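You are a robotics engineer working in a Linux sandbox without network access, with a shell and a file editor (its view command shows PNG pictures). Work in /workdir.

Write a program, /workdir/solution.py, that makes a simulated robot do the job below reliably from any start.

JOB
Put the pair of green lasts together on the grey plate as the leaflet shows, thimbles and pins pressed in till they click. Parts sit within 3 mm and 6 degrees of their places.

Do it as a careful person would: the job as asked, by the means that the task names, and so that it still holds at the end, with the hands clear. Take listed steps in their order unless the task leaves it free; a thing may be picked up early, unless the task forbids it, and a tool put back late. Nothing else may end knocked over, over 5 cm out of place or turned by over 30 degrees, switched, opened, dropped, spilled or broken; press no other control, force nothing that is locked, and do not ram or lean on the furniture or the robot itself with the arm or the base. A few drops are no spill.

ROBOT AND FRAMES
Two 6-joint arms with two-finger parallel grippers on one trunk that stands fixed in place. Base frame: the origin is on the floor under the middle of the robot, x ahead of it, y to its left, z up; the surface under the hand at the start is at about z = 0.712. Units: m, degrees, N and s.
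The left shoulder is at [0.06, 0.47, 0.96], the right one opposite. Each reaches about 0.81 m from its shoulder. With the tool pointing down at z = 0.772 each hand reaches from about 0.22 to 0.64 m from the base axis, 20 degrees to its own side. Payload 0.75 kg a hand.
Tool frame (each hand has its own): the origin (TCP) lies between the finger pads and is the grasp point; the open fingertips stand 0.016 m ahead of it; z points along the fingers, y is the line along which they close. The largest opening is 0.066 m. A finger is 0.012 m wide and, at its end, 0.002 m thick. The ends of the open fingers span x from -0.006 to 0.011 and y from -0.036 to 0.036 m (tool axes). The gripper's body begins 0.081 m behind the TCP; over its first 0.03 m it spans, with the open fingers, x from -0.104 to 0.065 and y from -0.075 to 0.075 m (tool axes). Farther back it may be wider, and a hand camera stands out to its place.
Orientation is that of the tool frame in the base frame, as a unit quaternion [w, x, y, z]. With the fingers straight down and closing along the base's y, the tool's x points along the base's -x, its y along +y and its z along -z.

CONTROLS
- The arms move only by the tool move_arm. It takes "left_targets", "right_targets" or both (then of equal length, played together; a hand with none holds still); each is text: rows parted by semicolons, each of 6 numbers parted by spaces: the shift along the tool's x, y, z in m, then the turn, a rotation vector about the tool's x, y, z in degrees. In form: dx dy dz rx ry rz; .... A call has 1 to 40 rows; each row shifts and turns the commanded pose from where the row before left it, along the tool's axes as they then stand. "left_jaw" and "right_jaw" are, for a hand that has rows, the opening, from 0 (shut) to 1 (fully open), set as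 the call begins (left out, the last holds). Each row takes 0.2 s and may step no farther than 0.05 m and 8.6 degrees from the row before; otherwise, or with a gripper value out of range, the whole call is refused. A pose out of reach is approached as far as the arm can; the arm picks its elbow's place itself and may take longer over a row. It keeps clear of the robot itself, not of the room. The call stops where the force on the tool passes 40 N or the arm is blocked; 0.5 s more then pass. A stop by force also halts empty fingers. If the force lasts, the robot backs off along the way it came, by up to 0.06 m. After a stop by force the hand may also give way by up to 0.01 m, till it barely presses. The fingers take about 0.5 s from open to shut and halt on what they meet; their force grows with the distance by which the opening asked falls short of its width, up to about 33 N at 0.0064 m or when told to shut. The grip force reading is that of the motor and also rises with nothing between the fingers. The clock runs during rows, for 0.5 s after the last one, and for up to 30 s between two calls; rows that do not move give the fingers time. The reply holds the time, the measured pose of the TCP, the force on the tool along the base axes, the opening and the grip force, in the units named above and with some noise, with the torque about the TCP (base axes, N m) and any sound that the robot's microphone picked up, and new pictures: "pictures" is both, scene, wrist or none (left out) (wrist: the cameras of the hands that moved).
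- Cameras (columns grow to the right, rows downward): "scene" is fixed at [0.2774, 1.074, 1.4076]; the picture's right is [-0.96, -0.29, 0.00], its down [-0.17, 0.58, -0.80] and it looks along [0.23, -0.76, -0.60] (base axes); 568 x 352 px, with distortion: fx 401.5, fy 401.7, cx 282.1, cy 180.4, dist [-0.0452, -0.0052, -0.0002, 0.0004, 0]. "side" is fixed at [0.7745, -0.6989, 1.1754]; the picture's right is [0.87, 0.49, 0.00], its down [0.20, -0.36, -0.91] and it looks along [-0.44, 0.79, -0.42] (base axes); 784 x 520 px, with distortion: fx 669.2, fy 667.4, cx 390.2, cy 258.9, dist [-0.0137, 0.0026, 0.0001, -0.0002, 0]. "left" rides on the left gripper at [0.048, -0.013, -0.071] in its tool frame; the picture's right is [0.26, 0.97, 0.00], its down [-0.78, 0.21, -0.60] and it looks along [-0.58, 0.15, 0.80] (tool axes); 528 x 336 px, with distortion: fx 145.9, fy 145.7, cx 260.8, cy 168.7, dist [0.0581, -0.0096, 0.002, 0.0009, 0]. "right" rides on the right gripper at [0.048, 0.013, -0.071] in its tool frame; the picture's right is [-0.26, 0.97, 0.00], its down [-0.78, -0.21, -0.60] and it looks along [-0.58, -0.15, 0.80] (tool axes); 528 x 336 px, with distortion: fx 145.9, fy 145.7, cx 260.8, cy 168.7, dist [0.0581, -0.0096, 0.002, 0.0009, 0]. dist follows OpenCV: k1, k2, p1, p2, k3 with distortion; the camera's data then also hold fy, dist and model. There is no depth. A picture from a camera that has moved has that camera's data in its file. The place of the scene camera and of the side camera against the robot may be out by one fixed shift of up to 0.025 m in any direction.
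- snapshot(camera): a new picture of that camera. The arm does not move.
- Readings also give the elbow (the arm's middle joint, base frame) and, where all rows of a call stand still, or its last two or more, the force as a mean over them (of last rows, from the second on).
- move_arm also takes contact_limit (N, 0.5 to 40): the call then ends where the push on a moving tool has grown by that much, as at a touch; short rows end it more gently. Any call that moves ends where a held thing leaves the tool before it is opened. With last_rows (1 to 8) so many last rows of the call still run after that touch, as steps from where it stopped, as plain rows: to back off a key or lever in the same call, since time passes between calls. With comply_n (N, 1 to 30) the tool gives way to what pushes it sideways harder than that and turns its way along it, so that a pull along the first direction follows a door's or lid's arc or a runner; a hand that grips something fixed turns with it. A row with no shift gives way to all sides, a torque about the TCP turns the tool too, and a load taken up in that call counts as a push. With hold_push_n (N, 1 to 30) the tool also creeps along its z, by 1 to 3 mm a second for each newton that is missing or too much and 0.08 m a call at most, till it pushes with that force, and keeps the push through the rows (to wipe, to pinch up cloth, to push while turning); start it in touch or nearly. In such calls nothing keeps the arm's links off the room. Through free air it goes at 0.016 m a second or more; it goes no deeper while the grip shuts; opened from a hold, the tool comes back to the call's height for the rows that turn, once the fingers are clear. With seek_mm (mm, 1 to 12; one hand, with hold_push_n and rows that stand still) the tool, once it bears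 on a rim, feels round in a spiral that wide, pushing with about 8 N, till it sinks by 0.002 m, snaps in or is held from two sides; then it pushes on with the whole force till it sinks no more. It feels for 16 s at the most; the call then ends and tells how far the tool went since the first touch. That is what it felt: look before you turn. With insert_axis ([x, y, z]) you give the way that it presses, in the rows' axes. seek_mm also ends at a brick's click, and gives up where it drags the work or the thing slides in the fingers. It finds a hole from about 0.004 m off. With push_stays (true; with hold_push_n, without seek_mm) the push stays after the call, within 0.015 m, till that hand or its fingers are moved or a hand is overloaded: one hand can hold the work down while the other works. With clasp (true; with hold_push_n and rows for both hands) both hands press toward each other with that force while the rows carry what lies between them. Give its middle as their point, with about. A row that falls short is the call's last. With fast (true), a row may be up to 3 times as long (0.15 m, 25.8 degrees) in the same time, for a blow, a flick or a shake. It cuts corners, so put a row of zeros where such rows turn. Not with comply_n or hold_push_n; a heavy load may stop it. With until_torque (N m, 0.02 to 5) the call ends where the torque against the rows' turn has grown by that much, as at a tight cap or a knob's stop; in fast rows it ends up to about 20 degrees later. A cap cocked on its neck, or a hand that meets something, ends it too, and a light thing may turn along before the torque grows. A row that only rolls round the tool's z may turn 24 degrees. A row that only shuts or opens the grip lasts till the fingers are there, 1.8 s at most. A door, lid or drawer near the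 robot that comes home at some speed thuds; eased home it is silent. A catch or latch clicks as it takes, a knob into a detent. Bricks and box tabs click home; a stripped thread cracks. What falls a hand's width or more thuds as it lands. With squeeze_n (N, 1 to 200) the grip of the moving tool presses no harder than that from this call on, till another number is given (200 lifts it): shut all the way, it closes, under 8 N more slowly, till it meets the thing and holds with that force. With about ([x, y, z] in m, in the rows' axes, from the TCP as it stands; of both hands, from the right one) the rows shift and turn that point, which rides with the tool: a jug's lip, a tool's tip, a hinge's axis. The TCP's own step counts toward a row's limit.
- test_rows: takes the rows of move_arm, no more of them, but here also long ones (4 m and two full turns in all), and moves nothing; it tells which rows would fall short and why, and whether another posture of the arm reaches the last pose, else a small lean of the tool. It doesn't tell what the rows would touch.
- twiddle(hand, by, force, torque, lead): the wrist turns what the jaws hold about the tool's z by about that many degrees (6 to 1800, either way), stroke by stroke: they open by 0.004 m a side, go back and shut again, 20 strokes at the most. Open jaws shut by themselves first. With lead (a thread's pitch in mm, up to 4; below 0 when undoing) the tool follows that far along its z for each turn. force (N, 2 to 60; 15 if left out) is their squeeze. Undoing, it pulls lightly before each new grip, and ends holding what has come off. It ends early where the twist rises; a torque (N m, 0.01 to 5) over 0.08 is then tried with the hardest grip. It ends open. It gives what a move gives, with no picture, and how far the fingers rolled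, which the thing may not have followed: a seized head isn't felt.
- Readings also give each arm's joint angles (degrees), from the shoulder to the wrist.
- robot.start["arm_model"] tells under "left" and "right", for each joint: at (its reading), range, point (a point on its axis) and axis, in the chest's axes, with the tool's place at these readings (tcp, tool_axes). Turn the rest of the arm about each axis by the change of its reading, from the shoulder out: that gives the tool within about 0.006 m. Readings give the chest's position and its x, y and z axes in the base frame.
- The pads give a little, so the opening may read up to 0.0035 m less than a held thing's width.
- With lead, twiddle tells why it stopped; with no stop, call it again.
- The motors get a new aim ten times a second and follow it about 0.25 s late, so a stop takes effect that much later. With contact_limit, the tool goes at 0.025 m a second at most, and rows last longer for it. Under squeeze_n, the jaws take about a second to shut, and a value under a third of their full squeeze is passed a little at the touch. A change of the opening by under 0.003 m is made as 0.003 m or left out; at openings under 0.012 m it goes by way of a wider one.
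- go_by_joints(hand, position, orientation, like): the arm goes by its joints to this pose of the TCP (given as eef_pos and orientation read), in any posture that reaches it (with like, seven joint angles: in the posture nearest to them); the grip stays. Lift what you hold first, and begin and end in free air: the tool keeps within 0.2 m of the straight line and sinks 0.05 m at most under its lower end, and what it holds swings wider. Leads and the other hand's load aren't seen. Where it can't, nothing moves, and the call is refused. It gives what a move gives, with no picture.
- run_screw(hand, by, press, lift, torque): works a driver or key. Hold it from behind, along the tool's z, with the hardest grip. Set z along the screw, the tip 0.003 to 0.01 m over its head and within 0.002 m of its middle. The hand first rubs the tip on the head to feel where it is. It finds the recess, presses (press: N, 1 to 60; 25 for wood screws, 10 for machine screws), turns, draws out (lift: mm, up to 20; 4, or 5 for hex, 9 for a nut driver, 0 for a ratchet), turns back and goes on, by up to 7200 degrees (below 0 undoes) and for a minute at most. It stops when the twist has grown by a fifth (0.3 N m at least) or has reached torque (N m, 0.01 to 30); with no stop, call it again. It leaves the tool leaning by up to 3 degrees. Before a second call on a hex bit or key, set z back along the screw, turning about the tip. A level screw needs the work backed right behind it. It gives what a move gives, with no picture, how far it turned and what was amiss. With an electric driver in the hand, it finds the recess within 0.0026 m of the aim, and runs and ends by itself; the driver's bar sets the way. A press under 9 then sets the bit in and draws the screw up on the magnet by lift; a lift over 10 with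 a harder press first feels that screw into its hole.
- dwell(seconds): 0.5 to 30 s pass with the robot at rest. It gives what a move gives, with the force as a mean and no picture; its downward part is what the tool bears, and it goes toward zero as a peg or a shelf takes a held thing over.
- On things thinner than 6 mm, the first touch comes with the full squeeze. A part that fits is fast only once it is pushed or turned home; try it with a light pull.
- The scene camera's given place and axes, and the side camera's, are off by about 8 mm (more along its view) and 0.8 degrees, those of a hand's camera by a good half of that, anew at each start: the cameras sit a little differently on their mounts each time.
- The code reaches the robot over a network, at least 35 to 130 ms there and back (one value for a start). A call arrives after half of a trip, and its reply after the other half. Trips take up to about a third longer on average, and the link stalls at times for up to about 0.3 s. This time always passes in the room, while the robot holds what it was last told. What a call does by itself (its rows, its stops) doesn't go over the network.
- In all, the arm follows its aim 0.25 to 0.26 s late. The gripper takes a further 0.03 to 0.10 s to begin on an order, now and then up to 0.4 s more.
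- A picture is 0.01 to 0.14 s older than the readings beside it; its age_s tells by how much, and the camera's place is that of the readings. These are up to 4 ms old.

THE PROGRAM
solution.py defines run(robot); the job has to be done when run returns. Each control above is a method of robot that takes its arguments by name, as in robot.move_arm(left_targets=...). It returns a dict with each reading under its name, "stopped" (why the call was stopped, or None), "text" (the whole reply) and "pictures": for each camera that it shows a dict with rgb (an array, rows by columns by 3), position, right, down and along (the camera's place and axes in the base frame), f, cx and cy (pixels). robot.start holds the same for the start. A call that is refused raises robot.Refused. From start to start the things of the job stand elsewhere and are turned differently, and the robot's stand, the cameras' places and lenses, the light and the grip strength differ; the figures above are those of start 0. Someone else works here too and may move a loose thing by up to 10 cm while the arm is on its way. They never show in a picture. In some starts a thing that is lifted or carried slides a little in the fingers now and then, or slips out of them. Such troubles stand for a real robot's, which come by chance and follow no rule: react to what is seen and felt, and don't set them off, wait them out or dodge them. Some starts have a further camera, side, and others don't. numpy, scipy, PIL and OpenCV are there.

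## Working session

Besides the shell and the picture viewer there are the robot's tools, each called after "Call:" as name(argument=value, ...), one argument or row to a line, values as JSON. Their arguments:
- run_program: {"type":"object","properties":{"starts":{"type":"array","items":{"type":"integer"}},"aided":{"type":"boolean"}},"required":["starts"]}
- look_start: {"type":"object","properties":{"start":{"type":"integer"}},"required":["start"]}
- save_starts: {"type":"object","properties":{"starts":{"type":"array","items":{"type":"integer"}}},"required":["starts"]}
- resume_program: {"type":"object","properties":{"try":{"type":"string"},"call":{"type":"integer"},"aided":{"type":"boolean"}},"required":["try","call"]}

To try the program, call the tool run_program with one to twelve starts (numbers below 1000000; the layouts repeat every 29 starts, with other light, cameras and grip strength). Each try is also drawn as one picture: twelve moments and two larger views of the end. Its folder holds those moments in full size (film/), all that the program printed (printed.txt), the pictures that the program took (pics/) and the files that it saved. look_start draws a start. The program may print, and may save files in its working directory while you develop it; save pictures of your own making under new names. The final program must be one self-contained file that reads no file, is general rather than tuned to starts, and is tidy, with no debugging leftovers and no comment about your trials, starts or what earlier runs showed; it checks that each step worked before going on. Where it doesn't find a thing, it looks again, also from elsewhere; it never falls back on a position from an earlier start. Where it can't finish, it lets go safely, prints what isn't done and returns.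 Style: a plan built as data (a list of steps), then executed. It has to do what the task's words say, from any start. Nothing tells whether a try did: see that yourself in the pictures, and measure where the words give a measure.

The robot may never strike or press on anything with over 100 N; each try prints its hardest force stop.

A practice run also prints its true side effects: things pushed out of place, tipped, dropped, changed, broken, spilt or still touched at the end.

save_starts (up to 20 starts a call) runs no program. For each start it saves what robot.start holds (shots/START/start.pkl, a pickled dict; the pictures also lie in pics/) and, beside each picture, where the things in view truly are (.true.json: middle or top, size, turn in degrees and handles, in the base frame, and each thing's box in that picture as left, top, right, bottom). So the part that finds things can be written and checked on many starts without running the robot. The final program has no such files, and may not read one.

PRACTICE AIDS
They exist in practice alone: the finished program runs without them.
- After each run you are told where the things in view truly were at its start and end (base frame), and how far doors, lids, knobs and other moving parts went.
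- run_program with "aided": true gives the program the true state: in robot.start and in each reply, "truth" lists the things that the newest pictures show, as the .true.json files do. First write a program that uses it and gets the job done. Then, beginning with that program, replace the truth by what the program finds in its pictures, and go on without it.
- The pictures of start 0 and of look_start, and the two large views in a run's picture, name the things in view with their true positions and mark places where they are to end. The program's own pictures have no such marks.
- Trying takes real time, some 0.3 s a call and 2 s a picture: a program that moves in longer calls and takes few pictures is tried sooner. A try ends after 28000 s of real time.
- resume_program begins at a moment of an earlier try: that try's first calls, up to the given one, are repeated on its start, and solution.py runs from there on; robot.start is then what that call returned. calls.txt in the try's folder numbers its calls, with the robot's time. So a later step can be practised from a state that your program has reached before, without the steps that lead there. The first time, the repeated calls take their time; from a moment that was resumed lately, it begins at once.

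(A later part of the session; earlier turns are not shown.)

View /workdir/tmp/g.png

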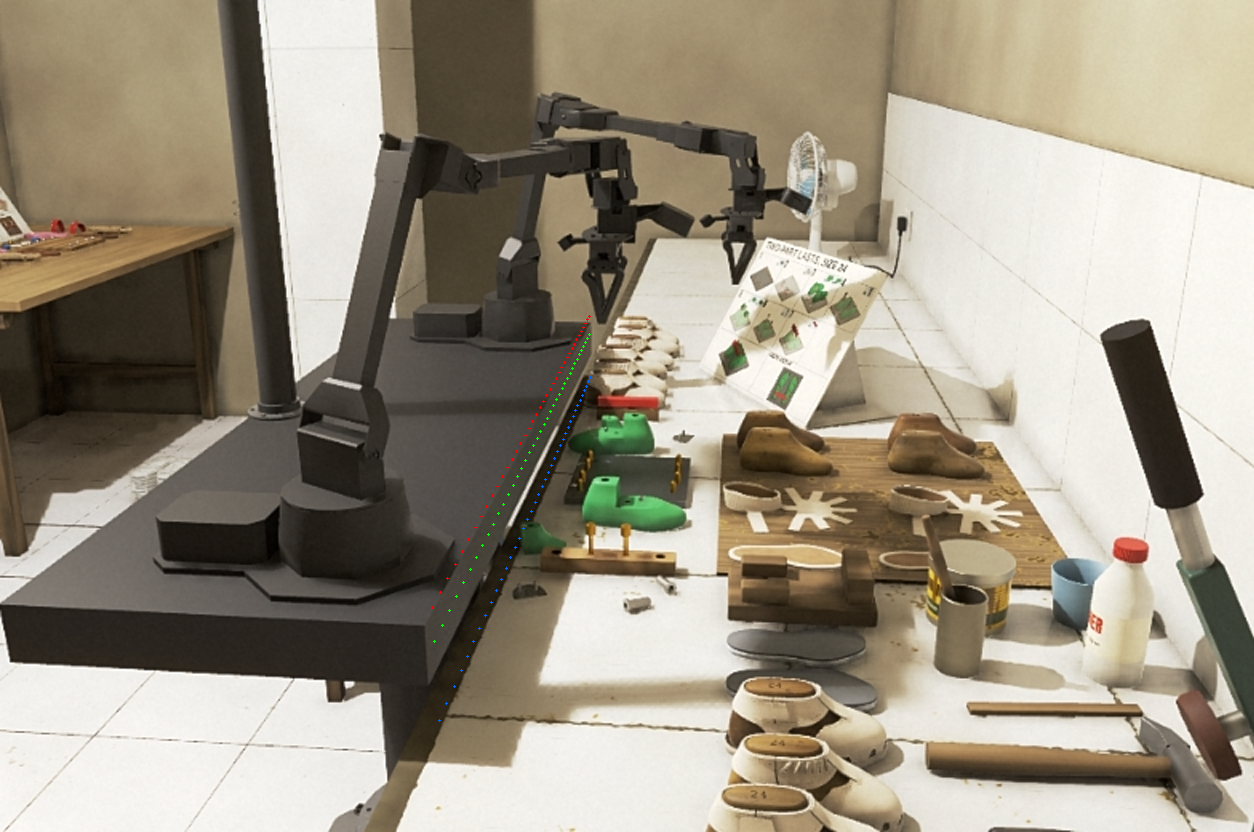

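```bash
cd /workdir; wc -l src/*.py; cat src/70_plan.py
```

```text
    10 src/00_head.py
   167 src/10_geom.py
    84 src/20_models.py
   258 src/30_vision.py
    60 src/35_belief.py
    97 src/40_arm.py
   238 src/45_hand.py
   169 src/50_things.py
   210 src/60_bench.py
   214 src/65_survey.py
   201 src/70_plan.py
   346 src/80_work.py
    35 src/90_run.py
  2089 total


# ---------------------------------------------------------------- seats and grasps

class Seat:
    """Where a part belongs, and how it goes in; all heights count from its final place, in mm.

    It first meets its seat with the point `tip` at the height `entry`, is pushed in with up to `force`, and is
    let go at the height `release`. Till it is near its entry it keeps `aside` of its place. It counts as fitted
    within `limits` at its point `datum`: sideways and upward in mm, tilted and turned in degrees.
    """

    def __init__(self, bases, local, limits=None, tip=(0, 0, 0), entry=0.0, release=0.0, force=5.0, aside=(0, 0, 0), datum=(0, 0, 0)):
        self.bases, self.local, self.limits, self.force = bases, local, limits, force
        self.entry, self.release = entry * MM, release * MM
        self.tip, self.aside, self.datum = np.array([tip, aside, datum]) * MM

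    def frame(self, bench):
        frames = [bench.things[name].frame for name in self.bases] or [np.eye(4)]
        if len(frames) == 2:
            left, right = (frame[:3, 3] for frame in frames)
            frames = [pose((left + right) / 2, about("z", heading(left - right)))]
        return frames[0] @ self.local

    def error(self, bench, thing, point=np.zeros(3)):
        """The step from a point of a thing to the nearest of the poses in which it sits."""
        return step_to(thing.frame @ pose(point), thing.kind.aligned(self.frame(bench), thing.frame) @ pose(point))


SEATS = {"tie": Seat(["left thimble", "right thimble"], at(z=16), (3, 3, 3, 5), (0, 0, -22), entry=22, force=10)}
for hand, sense in SIGN.items():
    SEATS.update({
        f"{hand} heel plate": Seat(["plate"], at(-50.4, 43.3 * sense, POCKET_FLOOR), (4, 4, 12, 10), entry=2.7),
        f"{hand} body": Seat(["plate"], at(0, 42 * sense, PLATE_TOP), (2.6, 2.5, 2.4, 4), (-25, 0, 0), entry=11, force=10),
        f"{hand} thimble": Seat([f"{hand} body"], at(BORE[0], BORE[1] * sense, CROWN - 13), (3.5, 27, 12, 180), (0, 0, -16),
                                entry=29, release=20.5),
        f"{hand} block": Seat([f"{hand} body"], at(0.2, 0, STEP), (2.8, 3, 8, 7), (DOWEL[0], DOWEL[1] * sense, 0),
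                              entry=8.5, force=6, aside=(4, 0, 0), datum=(PIN_HOLE[0], PIN_HOLE[1] * sense, CROWN - STEP)),
        f"{hand} pin": Seat([f"{hand} block"], at(PIN_HOLE[0], PIN_HOLE[1] * sense, CROWN - STEP), (3.5, 38, 12, 180), (0, 0, -44),
                            entry=44, release=27, force=4.5)})
FLUSH = (2.2, 0.45, 3.6, 4.5)


class Grasp:
    """A way to hold a part: where the fingertips are on it, how wide it is there, and how the tool stands, in mm and degrees.

    With a positive pitch the camera rises. The part may turn by `play` out of the plane of the jaws.
    For a `low` grasp the fingertips go down till they touch what the part stands on.
    """

    def __init__(self, point, width, yaw, pitch, roll=0, cost=0.0, play=0.7, depth=0.0, spare=14, low=False, squeeze=200):
        rotation = about("z", yaw) @ DOWN @ about("y", pitch) @ about("x", roll)
        self.pad = FINGERTIP - UP * depth * MM
        self.tool = pose(np.array(point) * MM - rotation @ self.pad, rotation)
        self.width, self.cost, self.play, self.low, self.squeeze = width * MM, cost, play, low, squeeze
        self.opening = min(self.width + spare * MM, WIDEST)
        self.hand = hand_points(self.opening)


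def grasps(point, width, pitches, rolls=(0,), yaws=(0, 180), **more):
    """Grasps from both ends at all the leans given, the upright ones preferred."""
    return [Grasp(point, width, yaw, pitch, roll, abs(pitch) / 25 + abs(roll) / 6, **more)
            for yaw in yaws for pitch in pitches for roll in rolls]


def slanting_grasps(point, width):
    """Grasps of a lying round part; the cheap ones still serve when it stands."""
    costs = {55: 0, 62: 0.4, 47: 0.4, 70: 1.2, -55: 1.5, -65: 2} | dict.fromkeys((80, 90, 105, 120, 135, -80, -100, -120), 3)
    return [Grasp(point, width, 0, pitch, cost=cost + (depth < 2) * 1.5, depth=depth, spare=11)
            for depth in (2.2, 0.8) for pitch, cost in costs.items()]


def corner(yaw, pitch):
    """Where a leaning fingertip is lowest, in mm from its middle."""
    edge = (about("z", yaw) @ DOWN @ about("y", pitch))[:, 0]
    return -4.85 * np.sign(edge[2]) * edge * np.r_[[min(abs(pitch) / 25, 1)] * 2, 1]


def block_grasps(sense):
    """A block is slippery and narrows upward, so the lower corners of the fingertips take it gently at its very foot."""
    return [Grasp([-16, 1.2 * sense, 0.8 + abs(roll) / 2] - corner(yaw, pitch), 45, yaw, pitch, roll, abs(pitch) / 20 + abs(roll) / 2,
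                  play=4, spare=12, low=True, squeeze=13)
            for yaw, pitch, roll in itertools.product((0, 180), range(-40, 41, 5), (0, 3, -3))]


def block_hooks(sense):
    """The corner of the shut fingertips in a block's pin hole."""
    return [Grasp([PIN_HOLE[0], PIN_HOLE[1] * sense, CROWN - STEP - 1.5] - corner(yaw, pitch), 0, yaw, pitch, spare=0, low=True)
            for yaw, pitch in itertools.product(range(0, 360, 15), (28, -28, 40, -40))]


LEANS = (0, 10, -10, 20, -20, 30, -30)
GRASPS = {
    HEEL: grasps((-0.15, 0, 5.2), 25.1, LEANS, play=4)
    + [Grasp((-0.15, y, 5.2 + abs(pitch) / 25), 4.6, yaw, pitch, cost=0.8 + abs(pitch) / 25, play=8)
       for y in (-10.2, 10.2) for yaw in range(0, 360, 45) for pitch in (0, 15, -15, 30, -30, -42)],
    THIMBLE: slanting_grasps((0, 0, 0), 11.3)
    + [Grasp((0, 0, 0), 32, 0, 0, roll, cost=2, play=4, depth=2.5, spare=12) for roll in (94.7, -94.7, 85.3, -85.3)],
    PIN: [Grasp((0, 0, 7), 12.3, 0, pitch, cost=abs(pitch + 20) / 25 + (pitch > 0) - 2, depth=3.5)
          for pitch in (0, -10, -20, -30, -40, -48, -55, 20, 35, 50)] + slanting_grasps((0, 0, 6), 12.3),
    TIE: grasps((0, 0, 7), 15.5, LEANS + (40, -40), (0, 6, -6), depth=3.5)}
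# Grasps that would not bear a part, but serve to draw it out of a tight place.
DRAGS = {}
for hand, sense in SIGN.items():
    GRASPS[BODY[hand]] = grasps((-10, 1.5 * sense, 15), 52, LEANS, (0, 6, -6, 12, -12), play=3, depth=2)
    DRAGS[BODY[hand]] = grasps((-48, 3 * sense, 15), 39, LEANS + (40, -40), (0, 10, -10, 20, -20), play=3, depth=2, squeeze=9)
    GRASPS[BLOCK[hand]], DRAGS[BLOCK[hand]] = block_grasps(sense), block_hooks(sense)
PRESSES = {kind: [Grasp((0, 0, top), 0, 0, pitch, cost=abs(pitch) / 10, spare=opening) for pitch in LEANS]
           for kind, top, opening in ((THIMBLE, 16, 7), (PIN, 15, 0))}
TUCKS = [grasps((0, 0, PLATE_TOP - POCKET_FLOOR + 0.5), 25, LEANS, yaws=(90, 270), spare=19),
         grasps((9.5, 0, PLATE_TOP - POCKET_FLOOR + 0.5), 33, LEANS, spare=19)]


def strain(side, tool, hand, terrain, rise):
    """How awkward a pose is for an arm; endless if it is out of reach or the hand would touch something."""
    joints = joints_for(side, tool, 4)
    if joints is None or joints_for(side, shifted(tool, UP * rise), 0) is None:
        return np.inf
    points, tips = carry(tool, hand), hand[:, 2] > -0.005
    if overhung(points, SLAB_BOTTOM - 0.035, 5 * MM):
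        return np.inf
    if overhung(points):
        points, tips = np.r_[points, points + AHEAD * overhung(points) + UP * 0.015], np.r_[tips, tips]
    if terrain.gaps(points[tips], terrain.near).min() < 0.5 * MM or terrain.gaps(points[~tips], terrain.close).min() < 1.5 * MM:
        return np.inf
    crowding = np.interp(terrain.gaps(points[~tips], terrain.wide).min(), [-0.04, -0.005, 0.012], [5, 1.5, 0])
    limits = np.array([(50 - joints[2]) / 12, (34 - joints[4]) / 12, (abs(joints[5]) - 150) / 20])
    return crowding + np.maximum(limits, 0).sum() + abs(joints[5]) / 600 + abs(joints[2] - 90) / 120


def stance(side, kind, frame, held, hand, terrain, rise=0.05):
    """The least strain in holding a thing at a pose, and the tool's pose that gives it."""
    tools = [frame @ spin @ held for spin in kind.spins]
    return min(((strain(side, tool, hand, terrain, rise), tool) for tool in tools), key=lambda pair: pair[0])


def ways(kind, frame, terrain, choices, rise=0.05):
    """The strain of each choice of arm and grasp that can hold a thing at a pose."""
    strains = {(side, grasp): stance(side, kind, frame, grasp.tool, grasp.hand, terrain, rise)[0] for side, grasp in choices}
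    return {choice: value for choice, value in strains.items() if value < np.inf}


def cheapest(starts, ends):
    both = [(starts[choice] + ends[choice] + choice[1].cost, choice) for choice in starts if choice in ends]
    return min(both, key=lambda pair: pair[0], default=(np.inf, None))


def free_spots(bench, kind, terrain):
    """Poses at which a thing can be set down between the other things, as far forward as any of them has lain."""
    outside = terrain.outside(np.r_[bench.cleared, np.minimum(bench.cleared, [bench.cleared[:, 0].min(), 9, 9])])
    (x0, y0), (x1, y1) = stretch(bench)
    for x, y, yaw in itertools.product(np.arange(x0, x1, 0.025), np.arange(y0, y1, 0.025), range(0, 360, 30)):
        frame = flat(x, y, yaw) @ kind.lies
        cells = tuple(terrain.cells(carry(frame, kind.mesh.points[::2])).T)
        if outside[cells].max() == 0 and terrain.wide[cells].max() < TABLE + MM:
            yield frame


def slides(thing, terrain):
    """Poses to which a thing can be drawn straight over the bench."""
    middle, yaws = pose(thing.middle), (0, 25, -25) if thing.kind in BODY.values() else (0,)
    for length, toward, yaw in itertools.product((0.035, 0.06, 0.085), range(0, 360, 30), yaws):
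        path = [middle @ pose(about("z", toward)[:, 0] * length * share) @ at(yaw=yaw * share) @ inverse(middle) @ thing.frame
                for share in np.linspace(0, 1, 6)]
        clashes = [(terrain.gaps(carry(frame, thing.kind.mesh.points), terrain.close) < -3 * MM).sum() for frame in path]
        if max(clashes) == clashes[0] and clashes[-1] == 0:
            yield path[-1]


def choose(bench, thing, seat):
    """The arm, grasp and seat for a thing's next move: its own seat, or a spot on the way where it can be taken anew."""
    kind, terrain, goal = thing.kind, bench.terrain(without=thing), seat.frame(bench)
    choices, spots = list(itertools.product(SIGN, GRASPS[kind])), []
    starts = ways(kind, thing.frame, terrain, choices)
    ends = ways(kind, shifted(goal, UP * seat.release), terrain, choices, seat.entry - seat.release + 0.02)
    cost, choice = cheapest(starts, ends)
    if not starts:
        starts, spots = ways(kind, thing.frame, terrain, itertools.product(SIGN, DRAGS.get(kind, []))), slides(thing, terrain)
        ends = {choice: ends.get(choice, 4) for choice in choices}
    elif cost > 4 and kind.lies is not None:
        halfway = (thing.frame[:2, 3] + 2 * goal[:2, 3]) / 3 - [0.05, 0]
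        spots = sorted(free_spots(bench, kind, terrain), key=lambda spot: np.linalg.norm(spot[:2, 3] - halfway))
    for count, spot in enumerate(spots):
        there, first = cheapest(starts, ways(kind, spot, terrain, starts))
        onward = cheapest(ways(kind, spot, terrain, ends), ends)[0] if first else np.inf
        if 2 + there / 2 + onward < cost:
            cost, choice, seat = 2 + there / 2 + onward, first, Seat([], spot)
        if cost < 3.5 + count / 60:
            break
    require(choice, f"there is no way to move the {thing.name}")
    thing.cost = cost
    return bench.arms[choice[0]], choice[1], seat


def choose_touch(bench, thing, frame, touches):
    """The arm, the way and the tool's pose for touching a thing at a pose."""
    terrain = bench.terrain(without=thing)
    strains = ways(thing.kind, frame, terrain, itertools.product(SIGN, touches), 0.04)
    require(strains, f"no hand can get at the {thing.name}")
    side, touch = min(strains, key=lambda choice: strains[choice] + 2 * choice[1].cost)
    return bench.arms[side], touch, stance(side, thing.kind, frame, touch.tool, touch.hand, terrain, 0.04)[1]
```

```bash
cd /workdir; cat src/80_work.py src/90_run.py
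```

```text
# ---------------------------------------------------------------- picking and placing

# Where a part is tried, in mm from where its seat is seen, till it goes in.
TRIALS = [(0, 0), (0, 0), (0, 0), (1.2, 0), (-1.2, 0), (0, 1.2), (0, -1.2)]
HOVER = 4 * MM


def sees(bench, arm, thing, leeway=None, worth=0.0):
    fit = bench.look(arm, thing, leeway)[1]
    return fit is not None and fit.sound and fit.worth > worth


def about_pads(arm, mm, degrees):
    """The doubt of a held thing that may slide and turn about the place where the fingers touch it."""
    carried = lever(arm.held.pose.value[:3, 3] - arm.grasp.pad)
    return carried @ spread(mm, degrees) @ carried.T


def grips(arm):
    return max(arm.grasp.width - 7 * MM, 1.2 * MM) < arm.opening < arm.grasp.width + 4 * MM


def watch(bench, arm):
    """Makes sure that the held thing is still in the fingers, and learns how it may have slid."""
    play, seen = arm.grasp.play + 1, []
    for eye in (arm, bench.other(arm)):
        if not eye.parked:
            seen.append(any(sees(bench, eye, arm.held, about_pads(arm, [3 * k, 0.5, 3 * k], [play, 8 * k, play])) for k in (1, 2.5)))
            require(grips(arm), f"the {arm.held.name} has left the fingers")
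    return seen


def confirm(bench, arm, thing):
    """Makes sure that a thing lies under the fingers, and the way round it was thought to."""
    view, fit = bench.look(arm, thing, loose_doubt(3, 6))
    if fit is None or fit.worth < 0.6:
        mark, frame = likeliest([bench.around(view, thing)], thing.kind, [(0, thing.frame)])
        if mark > 0.58 and np.linalg.norm(step_to(thing.frame, frame)[3:]) > 1:
            thing.put(frame, loose_doubt(2, 3))
            thing.measured, fit = True, None
    require(fit is not None and fit.sound, f"the {thing.name} does not lie as it seemed to")


def reach(bench, arm, thing, grasp):
    """Brings the fingers to where they are to hold a thing."""
    kind, held, terrain = thing.kind, inverse(grasp.tool), bench.terrain(without=thing)
    planned = stance(arm.side, kind, thing.frame, grasp.tool, grasp.hand, terrain)[1]

    def goal(height):
        return shifted(kind.aligned(thing.frame, planned @ held) @ grasp.tool, UP * height)

    bench.travel(arm, goal(0.03), grasp.opening, descend=False)
    for height in (0.03, 5 * MM):
        require(sees(bench, arm, thing, loose_doubt(3, 6)), f"the {thing.name} is not where it was")
        arm.approach(goal(height), grasp.pad)
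    confirm(bench, arm, thing)
    if grasp.low and (not grasp.width or terrain.gaps(carry(goal(0), grasp.hand), terrain.near).min() < 5 * MM):
        arm.settle(goal(3.5 * MM), grasp.pad, 0.9 * MM, 1.5 * MM, 4)
        arm.glide(goal(-4 * MM), grasp.pad, LIGHT_TOUCH)
    else:
        arm.settle(goal(0), grasp.pad, 0.9 * MM, 0.8 * MM, 6)
    note("at grasp", arm, thing, arm.miss(goal(0), grasp.pad))


def take(bench, arm, thing, grasp):
    """Closes the fingers on a thing."""
    reach(bench, arm, thing, grasp)
    arm.grasp, thing.origin = grasp, thing.frame
    arm.grip(min(grasp.width + 3 * MM, grasp.opening))
    arm.grip(0, grasp.squeeze)
    require(grips(arm), f"the fingers have missed the {thing.name}")
    thing.pose.loosen(spread([1.5, 1.5, 0.3], [1, 1, 4]))
    thing.attach(arm)
    thing.pose.observe(thing.kind.aligned(inverse(grasp.tool), thing.pose.value),
                       about_pads(arm, [20, 35 * grasp.width + 0.1, 20], [grasp.play, 30, grasp.play]))


def pick(bench, arm, thing, grasp):
    """Takes a thing and lifts it clear."""
    stood = thing.stands
    take(bench, arm, thing, grasp)
    sees(bench, arm, thing)
    if stood:
        require(arm.glide(shifted(arm.tool, UP * 0.02), grasp.pad, 28, 0.03, 4 * MM) < 5 * MM, f"the {thing.name} is stuck")
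    arm.rise(0.02)
    watch(bench, arm)
    note("lifted", arm, thing, step_to(thing.kind.aligned(inverse(grasp.tool), thing.pose.value), thing.pose.value))


class Delivery:
    """The way of a held thing into a seat."""

    def __init__(self, bench, arm, seat):
        self.bench, self.arm, self.seat, self.thing = bench, arm, seat, arm.held
        self.depth, self.aside = seat.entry - seat.release, seat.aside
        frame, terrain = shifted(seat.frame(bench), UP * seat.release), bench.terrain()
        for held in (inverse(self.thing.pose.value), arm.grasp.tool):
            value, self.planned = stance(arm.side, self.thing.kind, frame, held, arm.grasp.hand, terrain, self.depth + 0.02)
            if value < np.inf:
                break

    @property
    def tip(self):
        return carry(self.thing.pose.value, self.seat.tip)

    def goal(self, height):
        frame = self.thing.kind.aligned(self.seat.frame(self.bench) @ pose(self.aside), self.planned @ self.thing.pose.value)
        return shifted(frame @ inverse(self.thing.pose.value), UP * height)

    def miss(self, height):
        return self.arm.miss(self.goal(height), self.tip)

    def askew(self):
        """Whether the thing has turned so far in the fingers that the hand has to come anew."""
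        return np.linalg.norm(self.miss(0)[3:]) > 7 * DEG

    def come_near(self):
        self.bench.travel(self.arm, self.goal(self.seat.entry + 0.012), descend=False)
        for height in (0.012, HOVER + 2 * MM):
            watch(self.bench, self.arm)
            if self.askew():
                return
            self.arm.approach(self.goal(self.seat.entry + height), self.tip)

    def line_up(self, aside):
        """Hovers over the seat till the pictures agree; tells whether it came to that."""
        self.aside, height = aside, self.seat.entry + HOVER
        for _ in range(4):
            seen = watch(self.bench, self.arm)
            note(f"hover {np.array(seen, int)}", self.arm, self.thing, self.miss(height))
            if self.askew():
                return False
            off = np.hypot(*self.miss(height)[:2])
            self.arm.settle(self.goal(height), self.tip, 0.7 * MM, 2 * MM, 6)
            if off < 2 * MM:
                break
        return True

    def lower(self):
        """Lowers the thing and tells whether it went in; if not, it is lifted off again."""
        self.arm.glide(self.goal(self.seat.release - 0.5 * MM), self.tip, self.seat.force, self.depth - 2 * MM)
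        if self.seat.release:
            watch(self.bench, self.arm)
        miss = self.miss(self.seat.release)
        note("down", self.arm, self.thing, miss)
        if not self.depth or -miss[2] < max(2.8 * MM, self.depth - 5.7 * MM) and np.hypot(*miss[:2]) < 4 * MM:
            return True
        self.arm.rise(max(miss[2] + self.depth + HOVER, HOVER))
        return False


def place(bench, arm, seat):
    """Brings the held thing into a seat and lets it go. The other hand's camera helps with pins and after a miss."""
    thing, way = arm.held, None
    for count, trial in enumerate(TRIALS):
        if way is None or way.askew():
            way = Delivery(bench, arm, seat)
            way.come_near()
            if way.askew():
                continue
        if count or thing.stands and thing.kind is PIN:
            bench.assist(arm, carry(thing.frame, seat.tip) + UP * 5 * MM)
        if way.line_up(np.r_[trial, 0] * MM) and way.lower():
            thing.detach()
            arm.grip(min(arm.grasp.width + 8 * MM, arm.grasp.opening))
            return arm.rise(0.03)
    raise Setback(f"the {thing.name} does not go in")


def drag(bench, arm, thing, grasp, spot):
    """Draws a thing over the bench to a spot."""
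    reach(bench, arm, thing, grasp)
    with contextlib.suppress(Setback):
        arm.grip(0, grasp.squeeze)
        path = line(arm.side, arm.angles, spot @ inverse(thing.frame) @ arm.tool, 0.008)
        arm.follow(path, push=arm.pressing(0 if grasp.width else -3.5 * MM))
    note("dragged", arm, thing)
    thing.put(spot, loose_doubt(10, 20))
    thing.checked = False
    arm.grip(grasp.opening)
    arm.rise(0.02)


def measure(bench, thing, ways):
    """Looks at a thing that was just let go over its seat, from where the hand is and then in the given ways."""
    arm, fall = bench.worker, min(SEATS[thing.name].error(bench, thing)[2], 0)
    thing.pose.loosen(spread([1, 1, 1 - fall / MM / 2], MM / thing.kind.radius / DEG))
    thing.pose.value = shifted(thing.frame, UP * fall * 0.7)
    for base in (bench.things[name] for name in SEATS[thing.name].bases):
        base.pose.loosen(loose_doubt(0.8, 1.2) * (base.kind in BODY.values()))
    seen = [sees(bench, eye, thing, spread(3, 6)) for eye in (bench.other(arm), arm) if not eye.parked]
    for way in ways if any(seen) else CLOSE_VIEWS:
        if bench.aim_at(arm, thing.middle, 0.1 + thing.kind.radius, *way):
            seen.append(sees(bench, arm, thing, spread(3, 6), 0.56))
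    note(f"measured {np.array(seen, int)}", arm, thing, SEATS[thing.name].error(bench, thing))
    require(any(seen[-2:]), f"the {thing.name} is not seen in its place")


def sits(bench, thing, limits, allowance=1.0):
    """Whether a thing is on its seat within limits: sideways and upward in mm, tilted and turned in degrees."""
    seat = SEATS[thing.name]
    error = seat.error(bench, thing, seat.datum)
    off = np.hypot(*error[:2]) / MM, -error[2] / MM, np.hypot(*error[3:5]) / DEG, abs(error[5]) / DEG
    return bool((np.array(off) < np.array(limits) * allowance).all())


def trust_seat(bench, thing):
    """Takes in that a thing stands level on its seat."""
    thing.pose.loosen(spread([0, 0, 0.5], [0.5, 0.5, 0]))
    thing.pose.observe(nudged(thing.frame, SEATS[thing.name].error(bench, thing)), spread([3, 3, 0.1], [0.1, 0.1, 3]))


# ---------------------------------------------------------------- after a setback

def put_back(bench, arm):
    """Returns a thing that is still in the fingers to where it was taken from."""
    thing = arm.held
    if thing and grips(arm):
        racked = thing.kind.stands is not None and thing.origin[2, 2] > 0.9
        arm.rise(0.015)
        place(bench, arm, Seat([], thing.origin, tip=SEATS[thing.name].tip / MM, entry=18 * racked))


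def open_hand(bench, arm):
    """Opens the fingers. What they held is reckoned to have dropped on its seat, on its old place, or between."""
    thing = arm.held
    if thing:
        thing.detach()
        below = shifted(thing.origin, (thing.frame - thing.origin)[:3, 3] * [1, 1, 0])
        near = [frame for frame in (thing.origin, SEATS[thing.name].frame(bench)) if np.hypot(*(frame - below)[:2, 3]) < 0.025]
        thing.put((near + [below])[0], loose_doubt(10, 20))
        thing.checked, thing.fallen = False, True
    if not arm.parked:
        arm.grip(np.clip(arm.opening + 8 * MM, 0.02, WIDEST))


def recover(bench):
    """Empties the working hand and takes both arms to their resting poses."""
    arm = bench.worker
    for remedy, subject in [(put_back, arm), (open_hand, arm)] + [(Bench.park, bench.other(arm)), (Bench.park, arm)] * 2:
        try:
            remedy(bench, subject)
        except Setback as setback:
            print(f"While recovering: {setback}")
            say(f"!!!! recovering: {setback}")


# ---------------------------------------------------------------- the steps of the job

def fit(bench, thing, attempt):
    """Moves a part to its seat, or to a spot from which it can be taken there. Tells whether it now sits."""
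    seat, askew, thing.measured = SEATS[thing.name], thing.measured, False
    if not askew:
        locate(bench, thing)
    if askew or not sits(bench, thing, seat.limits, 1.5):
        arm, grasp, target = choose(bench, thing, seat)
        note(f"== {thing.name} cost {thing.cost:.1f} {'seat' if target is seat else 'relay'}", arm, thing)
        if grasp in GRASPS[thing.kind]:
            pick(bench, arm, thing, grasp)
            place(bench, arm, target)
        else:
            drag(bench, arm, thing, grasp, target.local)
        if target is not seat:
            return False
    final, thing.fallen = thing.kind not in (HEEL, *PRESSES), True
    measure(bench, thing, CLOSE_VIEWS * final)
    thing.seated = sits(bench, thing, seat.limits, 1.3 if attempt > 2 else 1)
    thing.measured = not thing.seated
    if thing.seated and final:
        trust_seat(bench, thing)
    return thing.seated


def tuck(bench, thing, attempt):
    """Draws the fingertips over the rim of a heel plate's pocket, both ways. Tells whether it then lies flush."""
    if not thing.seated and not fit(bench, thing, attempt):
        return False
    seat = SEATS[thing.name]

    def goal(height):
        return shifted(seat.frame(bench) @ touch.tool, UP * height)

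    for touches in TUCKS:
        try:
            arm, touch, _ = choose_touch(bench, thing, seat.frame(bench), touches)
        except Setback:
            continue
        bench.travel(arm, goal(0.02), touch.opening)
        thing.pose.loosen(spread(1, 3))
        bench.look(arm)
        arm.approach(goal(5 * MM), FINGERTIP)
        arm.settle(goal(4 * MM), FINGERTIP, MM, 1.5 * MM, 4)
        arm.glide(goal(-4 * MM), FINGERTIP, LIGHT_TOUCH)
        note("tuck", arm, thing, arm.miss(goal(0), FINGERTIP))
        with contextlib.suppress(Setback):
            arm.grip(touch.width, squeeze=8)
        note("tucked", arm, thing, arm.miss(goal(0), FINGERTIP))
        if arm.opening > touch.width + 2.5 * MM:
            arm.grip(arm.opening + 4 * MM)
        arm.rise(0.02)
    thing.seated = False
    measure(bench, thing, CLOSE_VIEWS)
    flush = sits(bench, thing, FLUSH, 1 + attempt // 2 * 0.7)
    thing.seated = flush or attempt % 2 == 0 and sits(bench, thing, seat.limits)
    thing.measured = not thing.seated
    if flush:
        trust_seat(bench, thing)
    return flush


def press(bench, thing, attempt):
    """Pushes a thimble or a pin home with the fingertips. Tells whether it has clicked."""
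    seat = SEATS[thing.name]
    if not thing.seated and not fit(bench, thing, attempt):
        return False
    arm, touch, tool = choose_touch(bench, thing, seat.frame(bench), PRESSES[thing.kind])

    def goal(height):
        top = shifted(thing.frame, UP * seat.error(bench, thing)[2]) @ touch.tool
        return pose(carry(top, FINGERTIP) - tool[:3, :3] @ FINGERTIP + UP * height, tool[:3, :3])

    def proud():
        return max(-seat.error(bench, thing)[2], 0)

    bench.travel(arm, goal(proud() + 0.015), touch.opening)
    seen = sees(bench, arm, thing, spread([2, 2, 6], 4))
    arm.approach(goal(proud() + 4 * MM), FINGERTIP)
    thing.seated = sees(bench, arm, thing) or seen
    require(thing.seated, f"the {thing.name} is not in its hole")
    arm.settle(goal(proud() + 3 * MM), FINGERTIP, 0.7 * MM, 1.5 * MM, 5)
    snaps = arm.snaps
    note("press", arm, thing, arm.miss(goal(0), FINGERTIP))
    with contextlib.suppress(Setback):
        arm.glide(goal(-6 * MM), FINGERTIP, 30, 0.06, 3 * MM)
    note(f"pressed {arm.snaps - snaps}", arm, thing, arm.miss(goal(0), FINGERTIP))
    left = -arm.miss(goal(0), FINGERTIP)[2]
    thing.pose.loosen(spread([0.5, 0.5, 1], 1))
    thing.pose.value = shifted(thing.frame, UP * (np.clip(left, 0, proud()) - proud()))
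    arm.rise(0.025)
    if arm.snaps > snaps:
        trust_seat(bench, thing)
        return True
    measure(bench, thing, CLOSE_VIEWS)
    return attempt > 1 and sits(bench, thing, (2.5, 1.2, 5, 180))


# ---------------------------------------------------------------- the job

PLAN = [
    (survey, "plate"),
    (fit, "left heel plate"), (tuck, "left heel plate"), (fit, "right heel plate"), (tuck, "right heel plate"),
    (fit, "left body"), (fit, "right body"),
    (fit, "left thimble"), (press, "left thimble"), (fit, "right thimble"), (press, "right thimble"),
    (fit, "left block"), (fit, "right block"),
    (fit, "left pin"), (press, "left pin"), (fit, "right pin"), (press, "right pin"),
    (fit, "tie")]
ATTEMPTS = 12


def carry_out(bench, action, name):
    """Repeats a step till it is done, recovering from setbacks; tells whether it was."""
    for attempt in range(ATTEMPTS):
        try:
            if action(bench, bench.things[name], attempt):
                return True
        except Setback as setback:
            print(f"To {action.__name__} the {name}: {setback}")
            say(f"!!!! {setback}")
            recover(bench)
    return False


def work(bench, steps):
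    while steps and carry_out(bench, *steps[0]):
        save(bench, str(PLAN.index(steps[0]) + 1))
        steps.pop(0)
    recover(bench)
    for action, name in steps:
        print(f"Not done: {action.__name__} the {name}")
```

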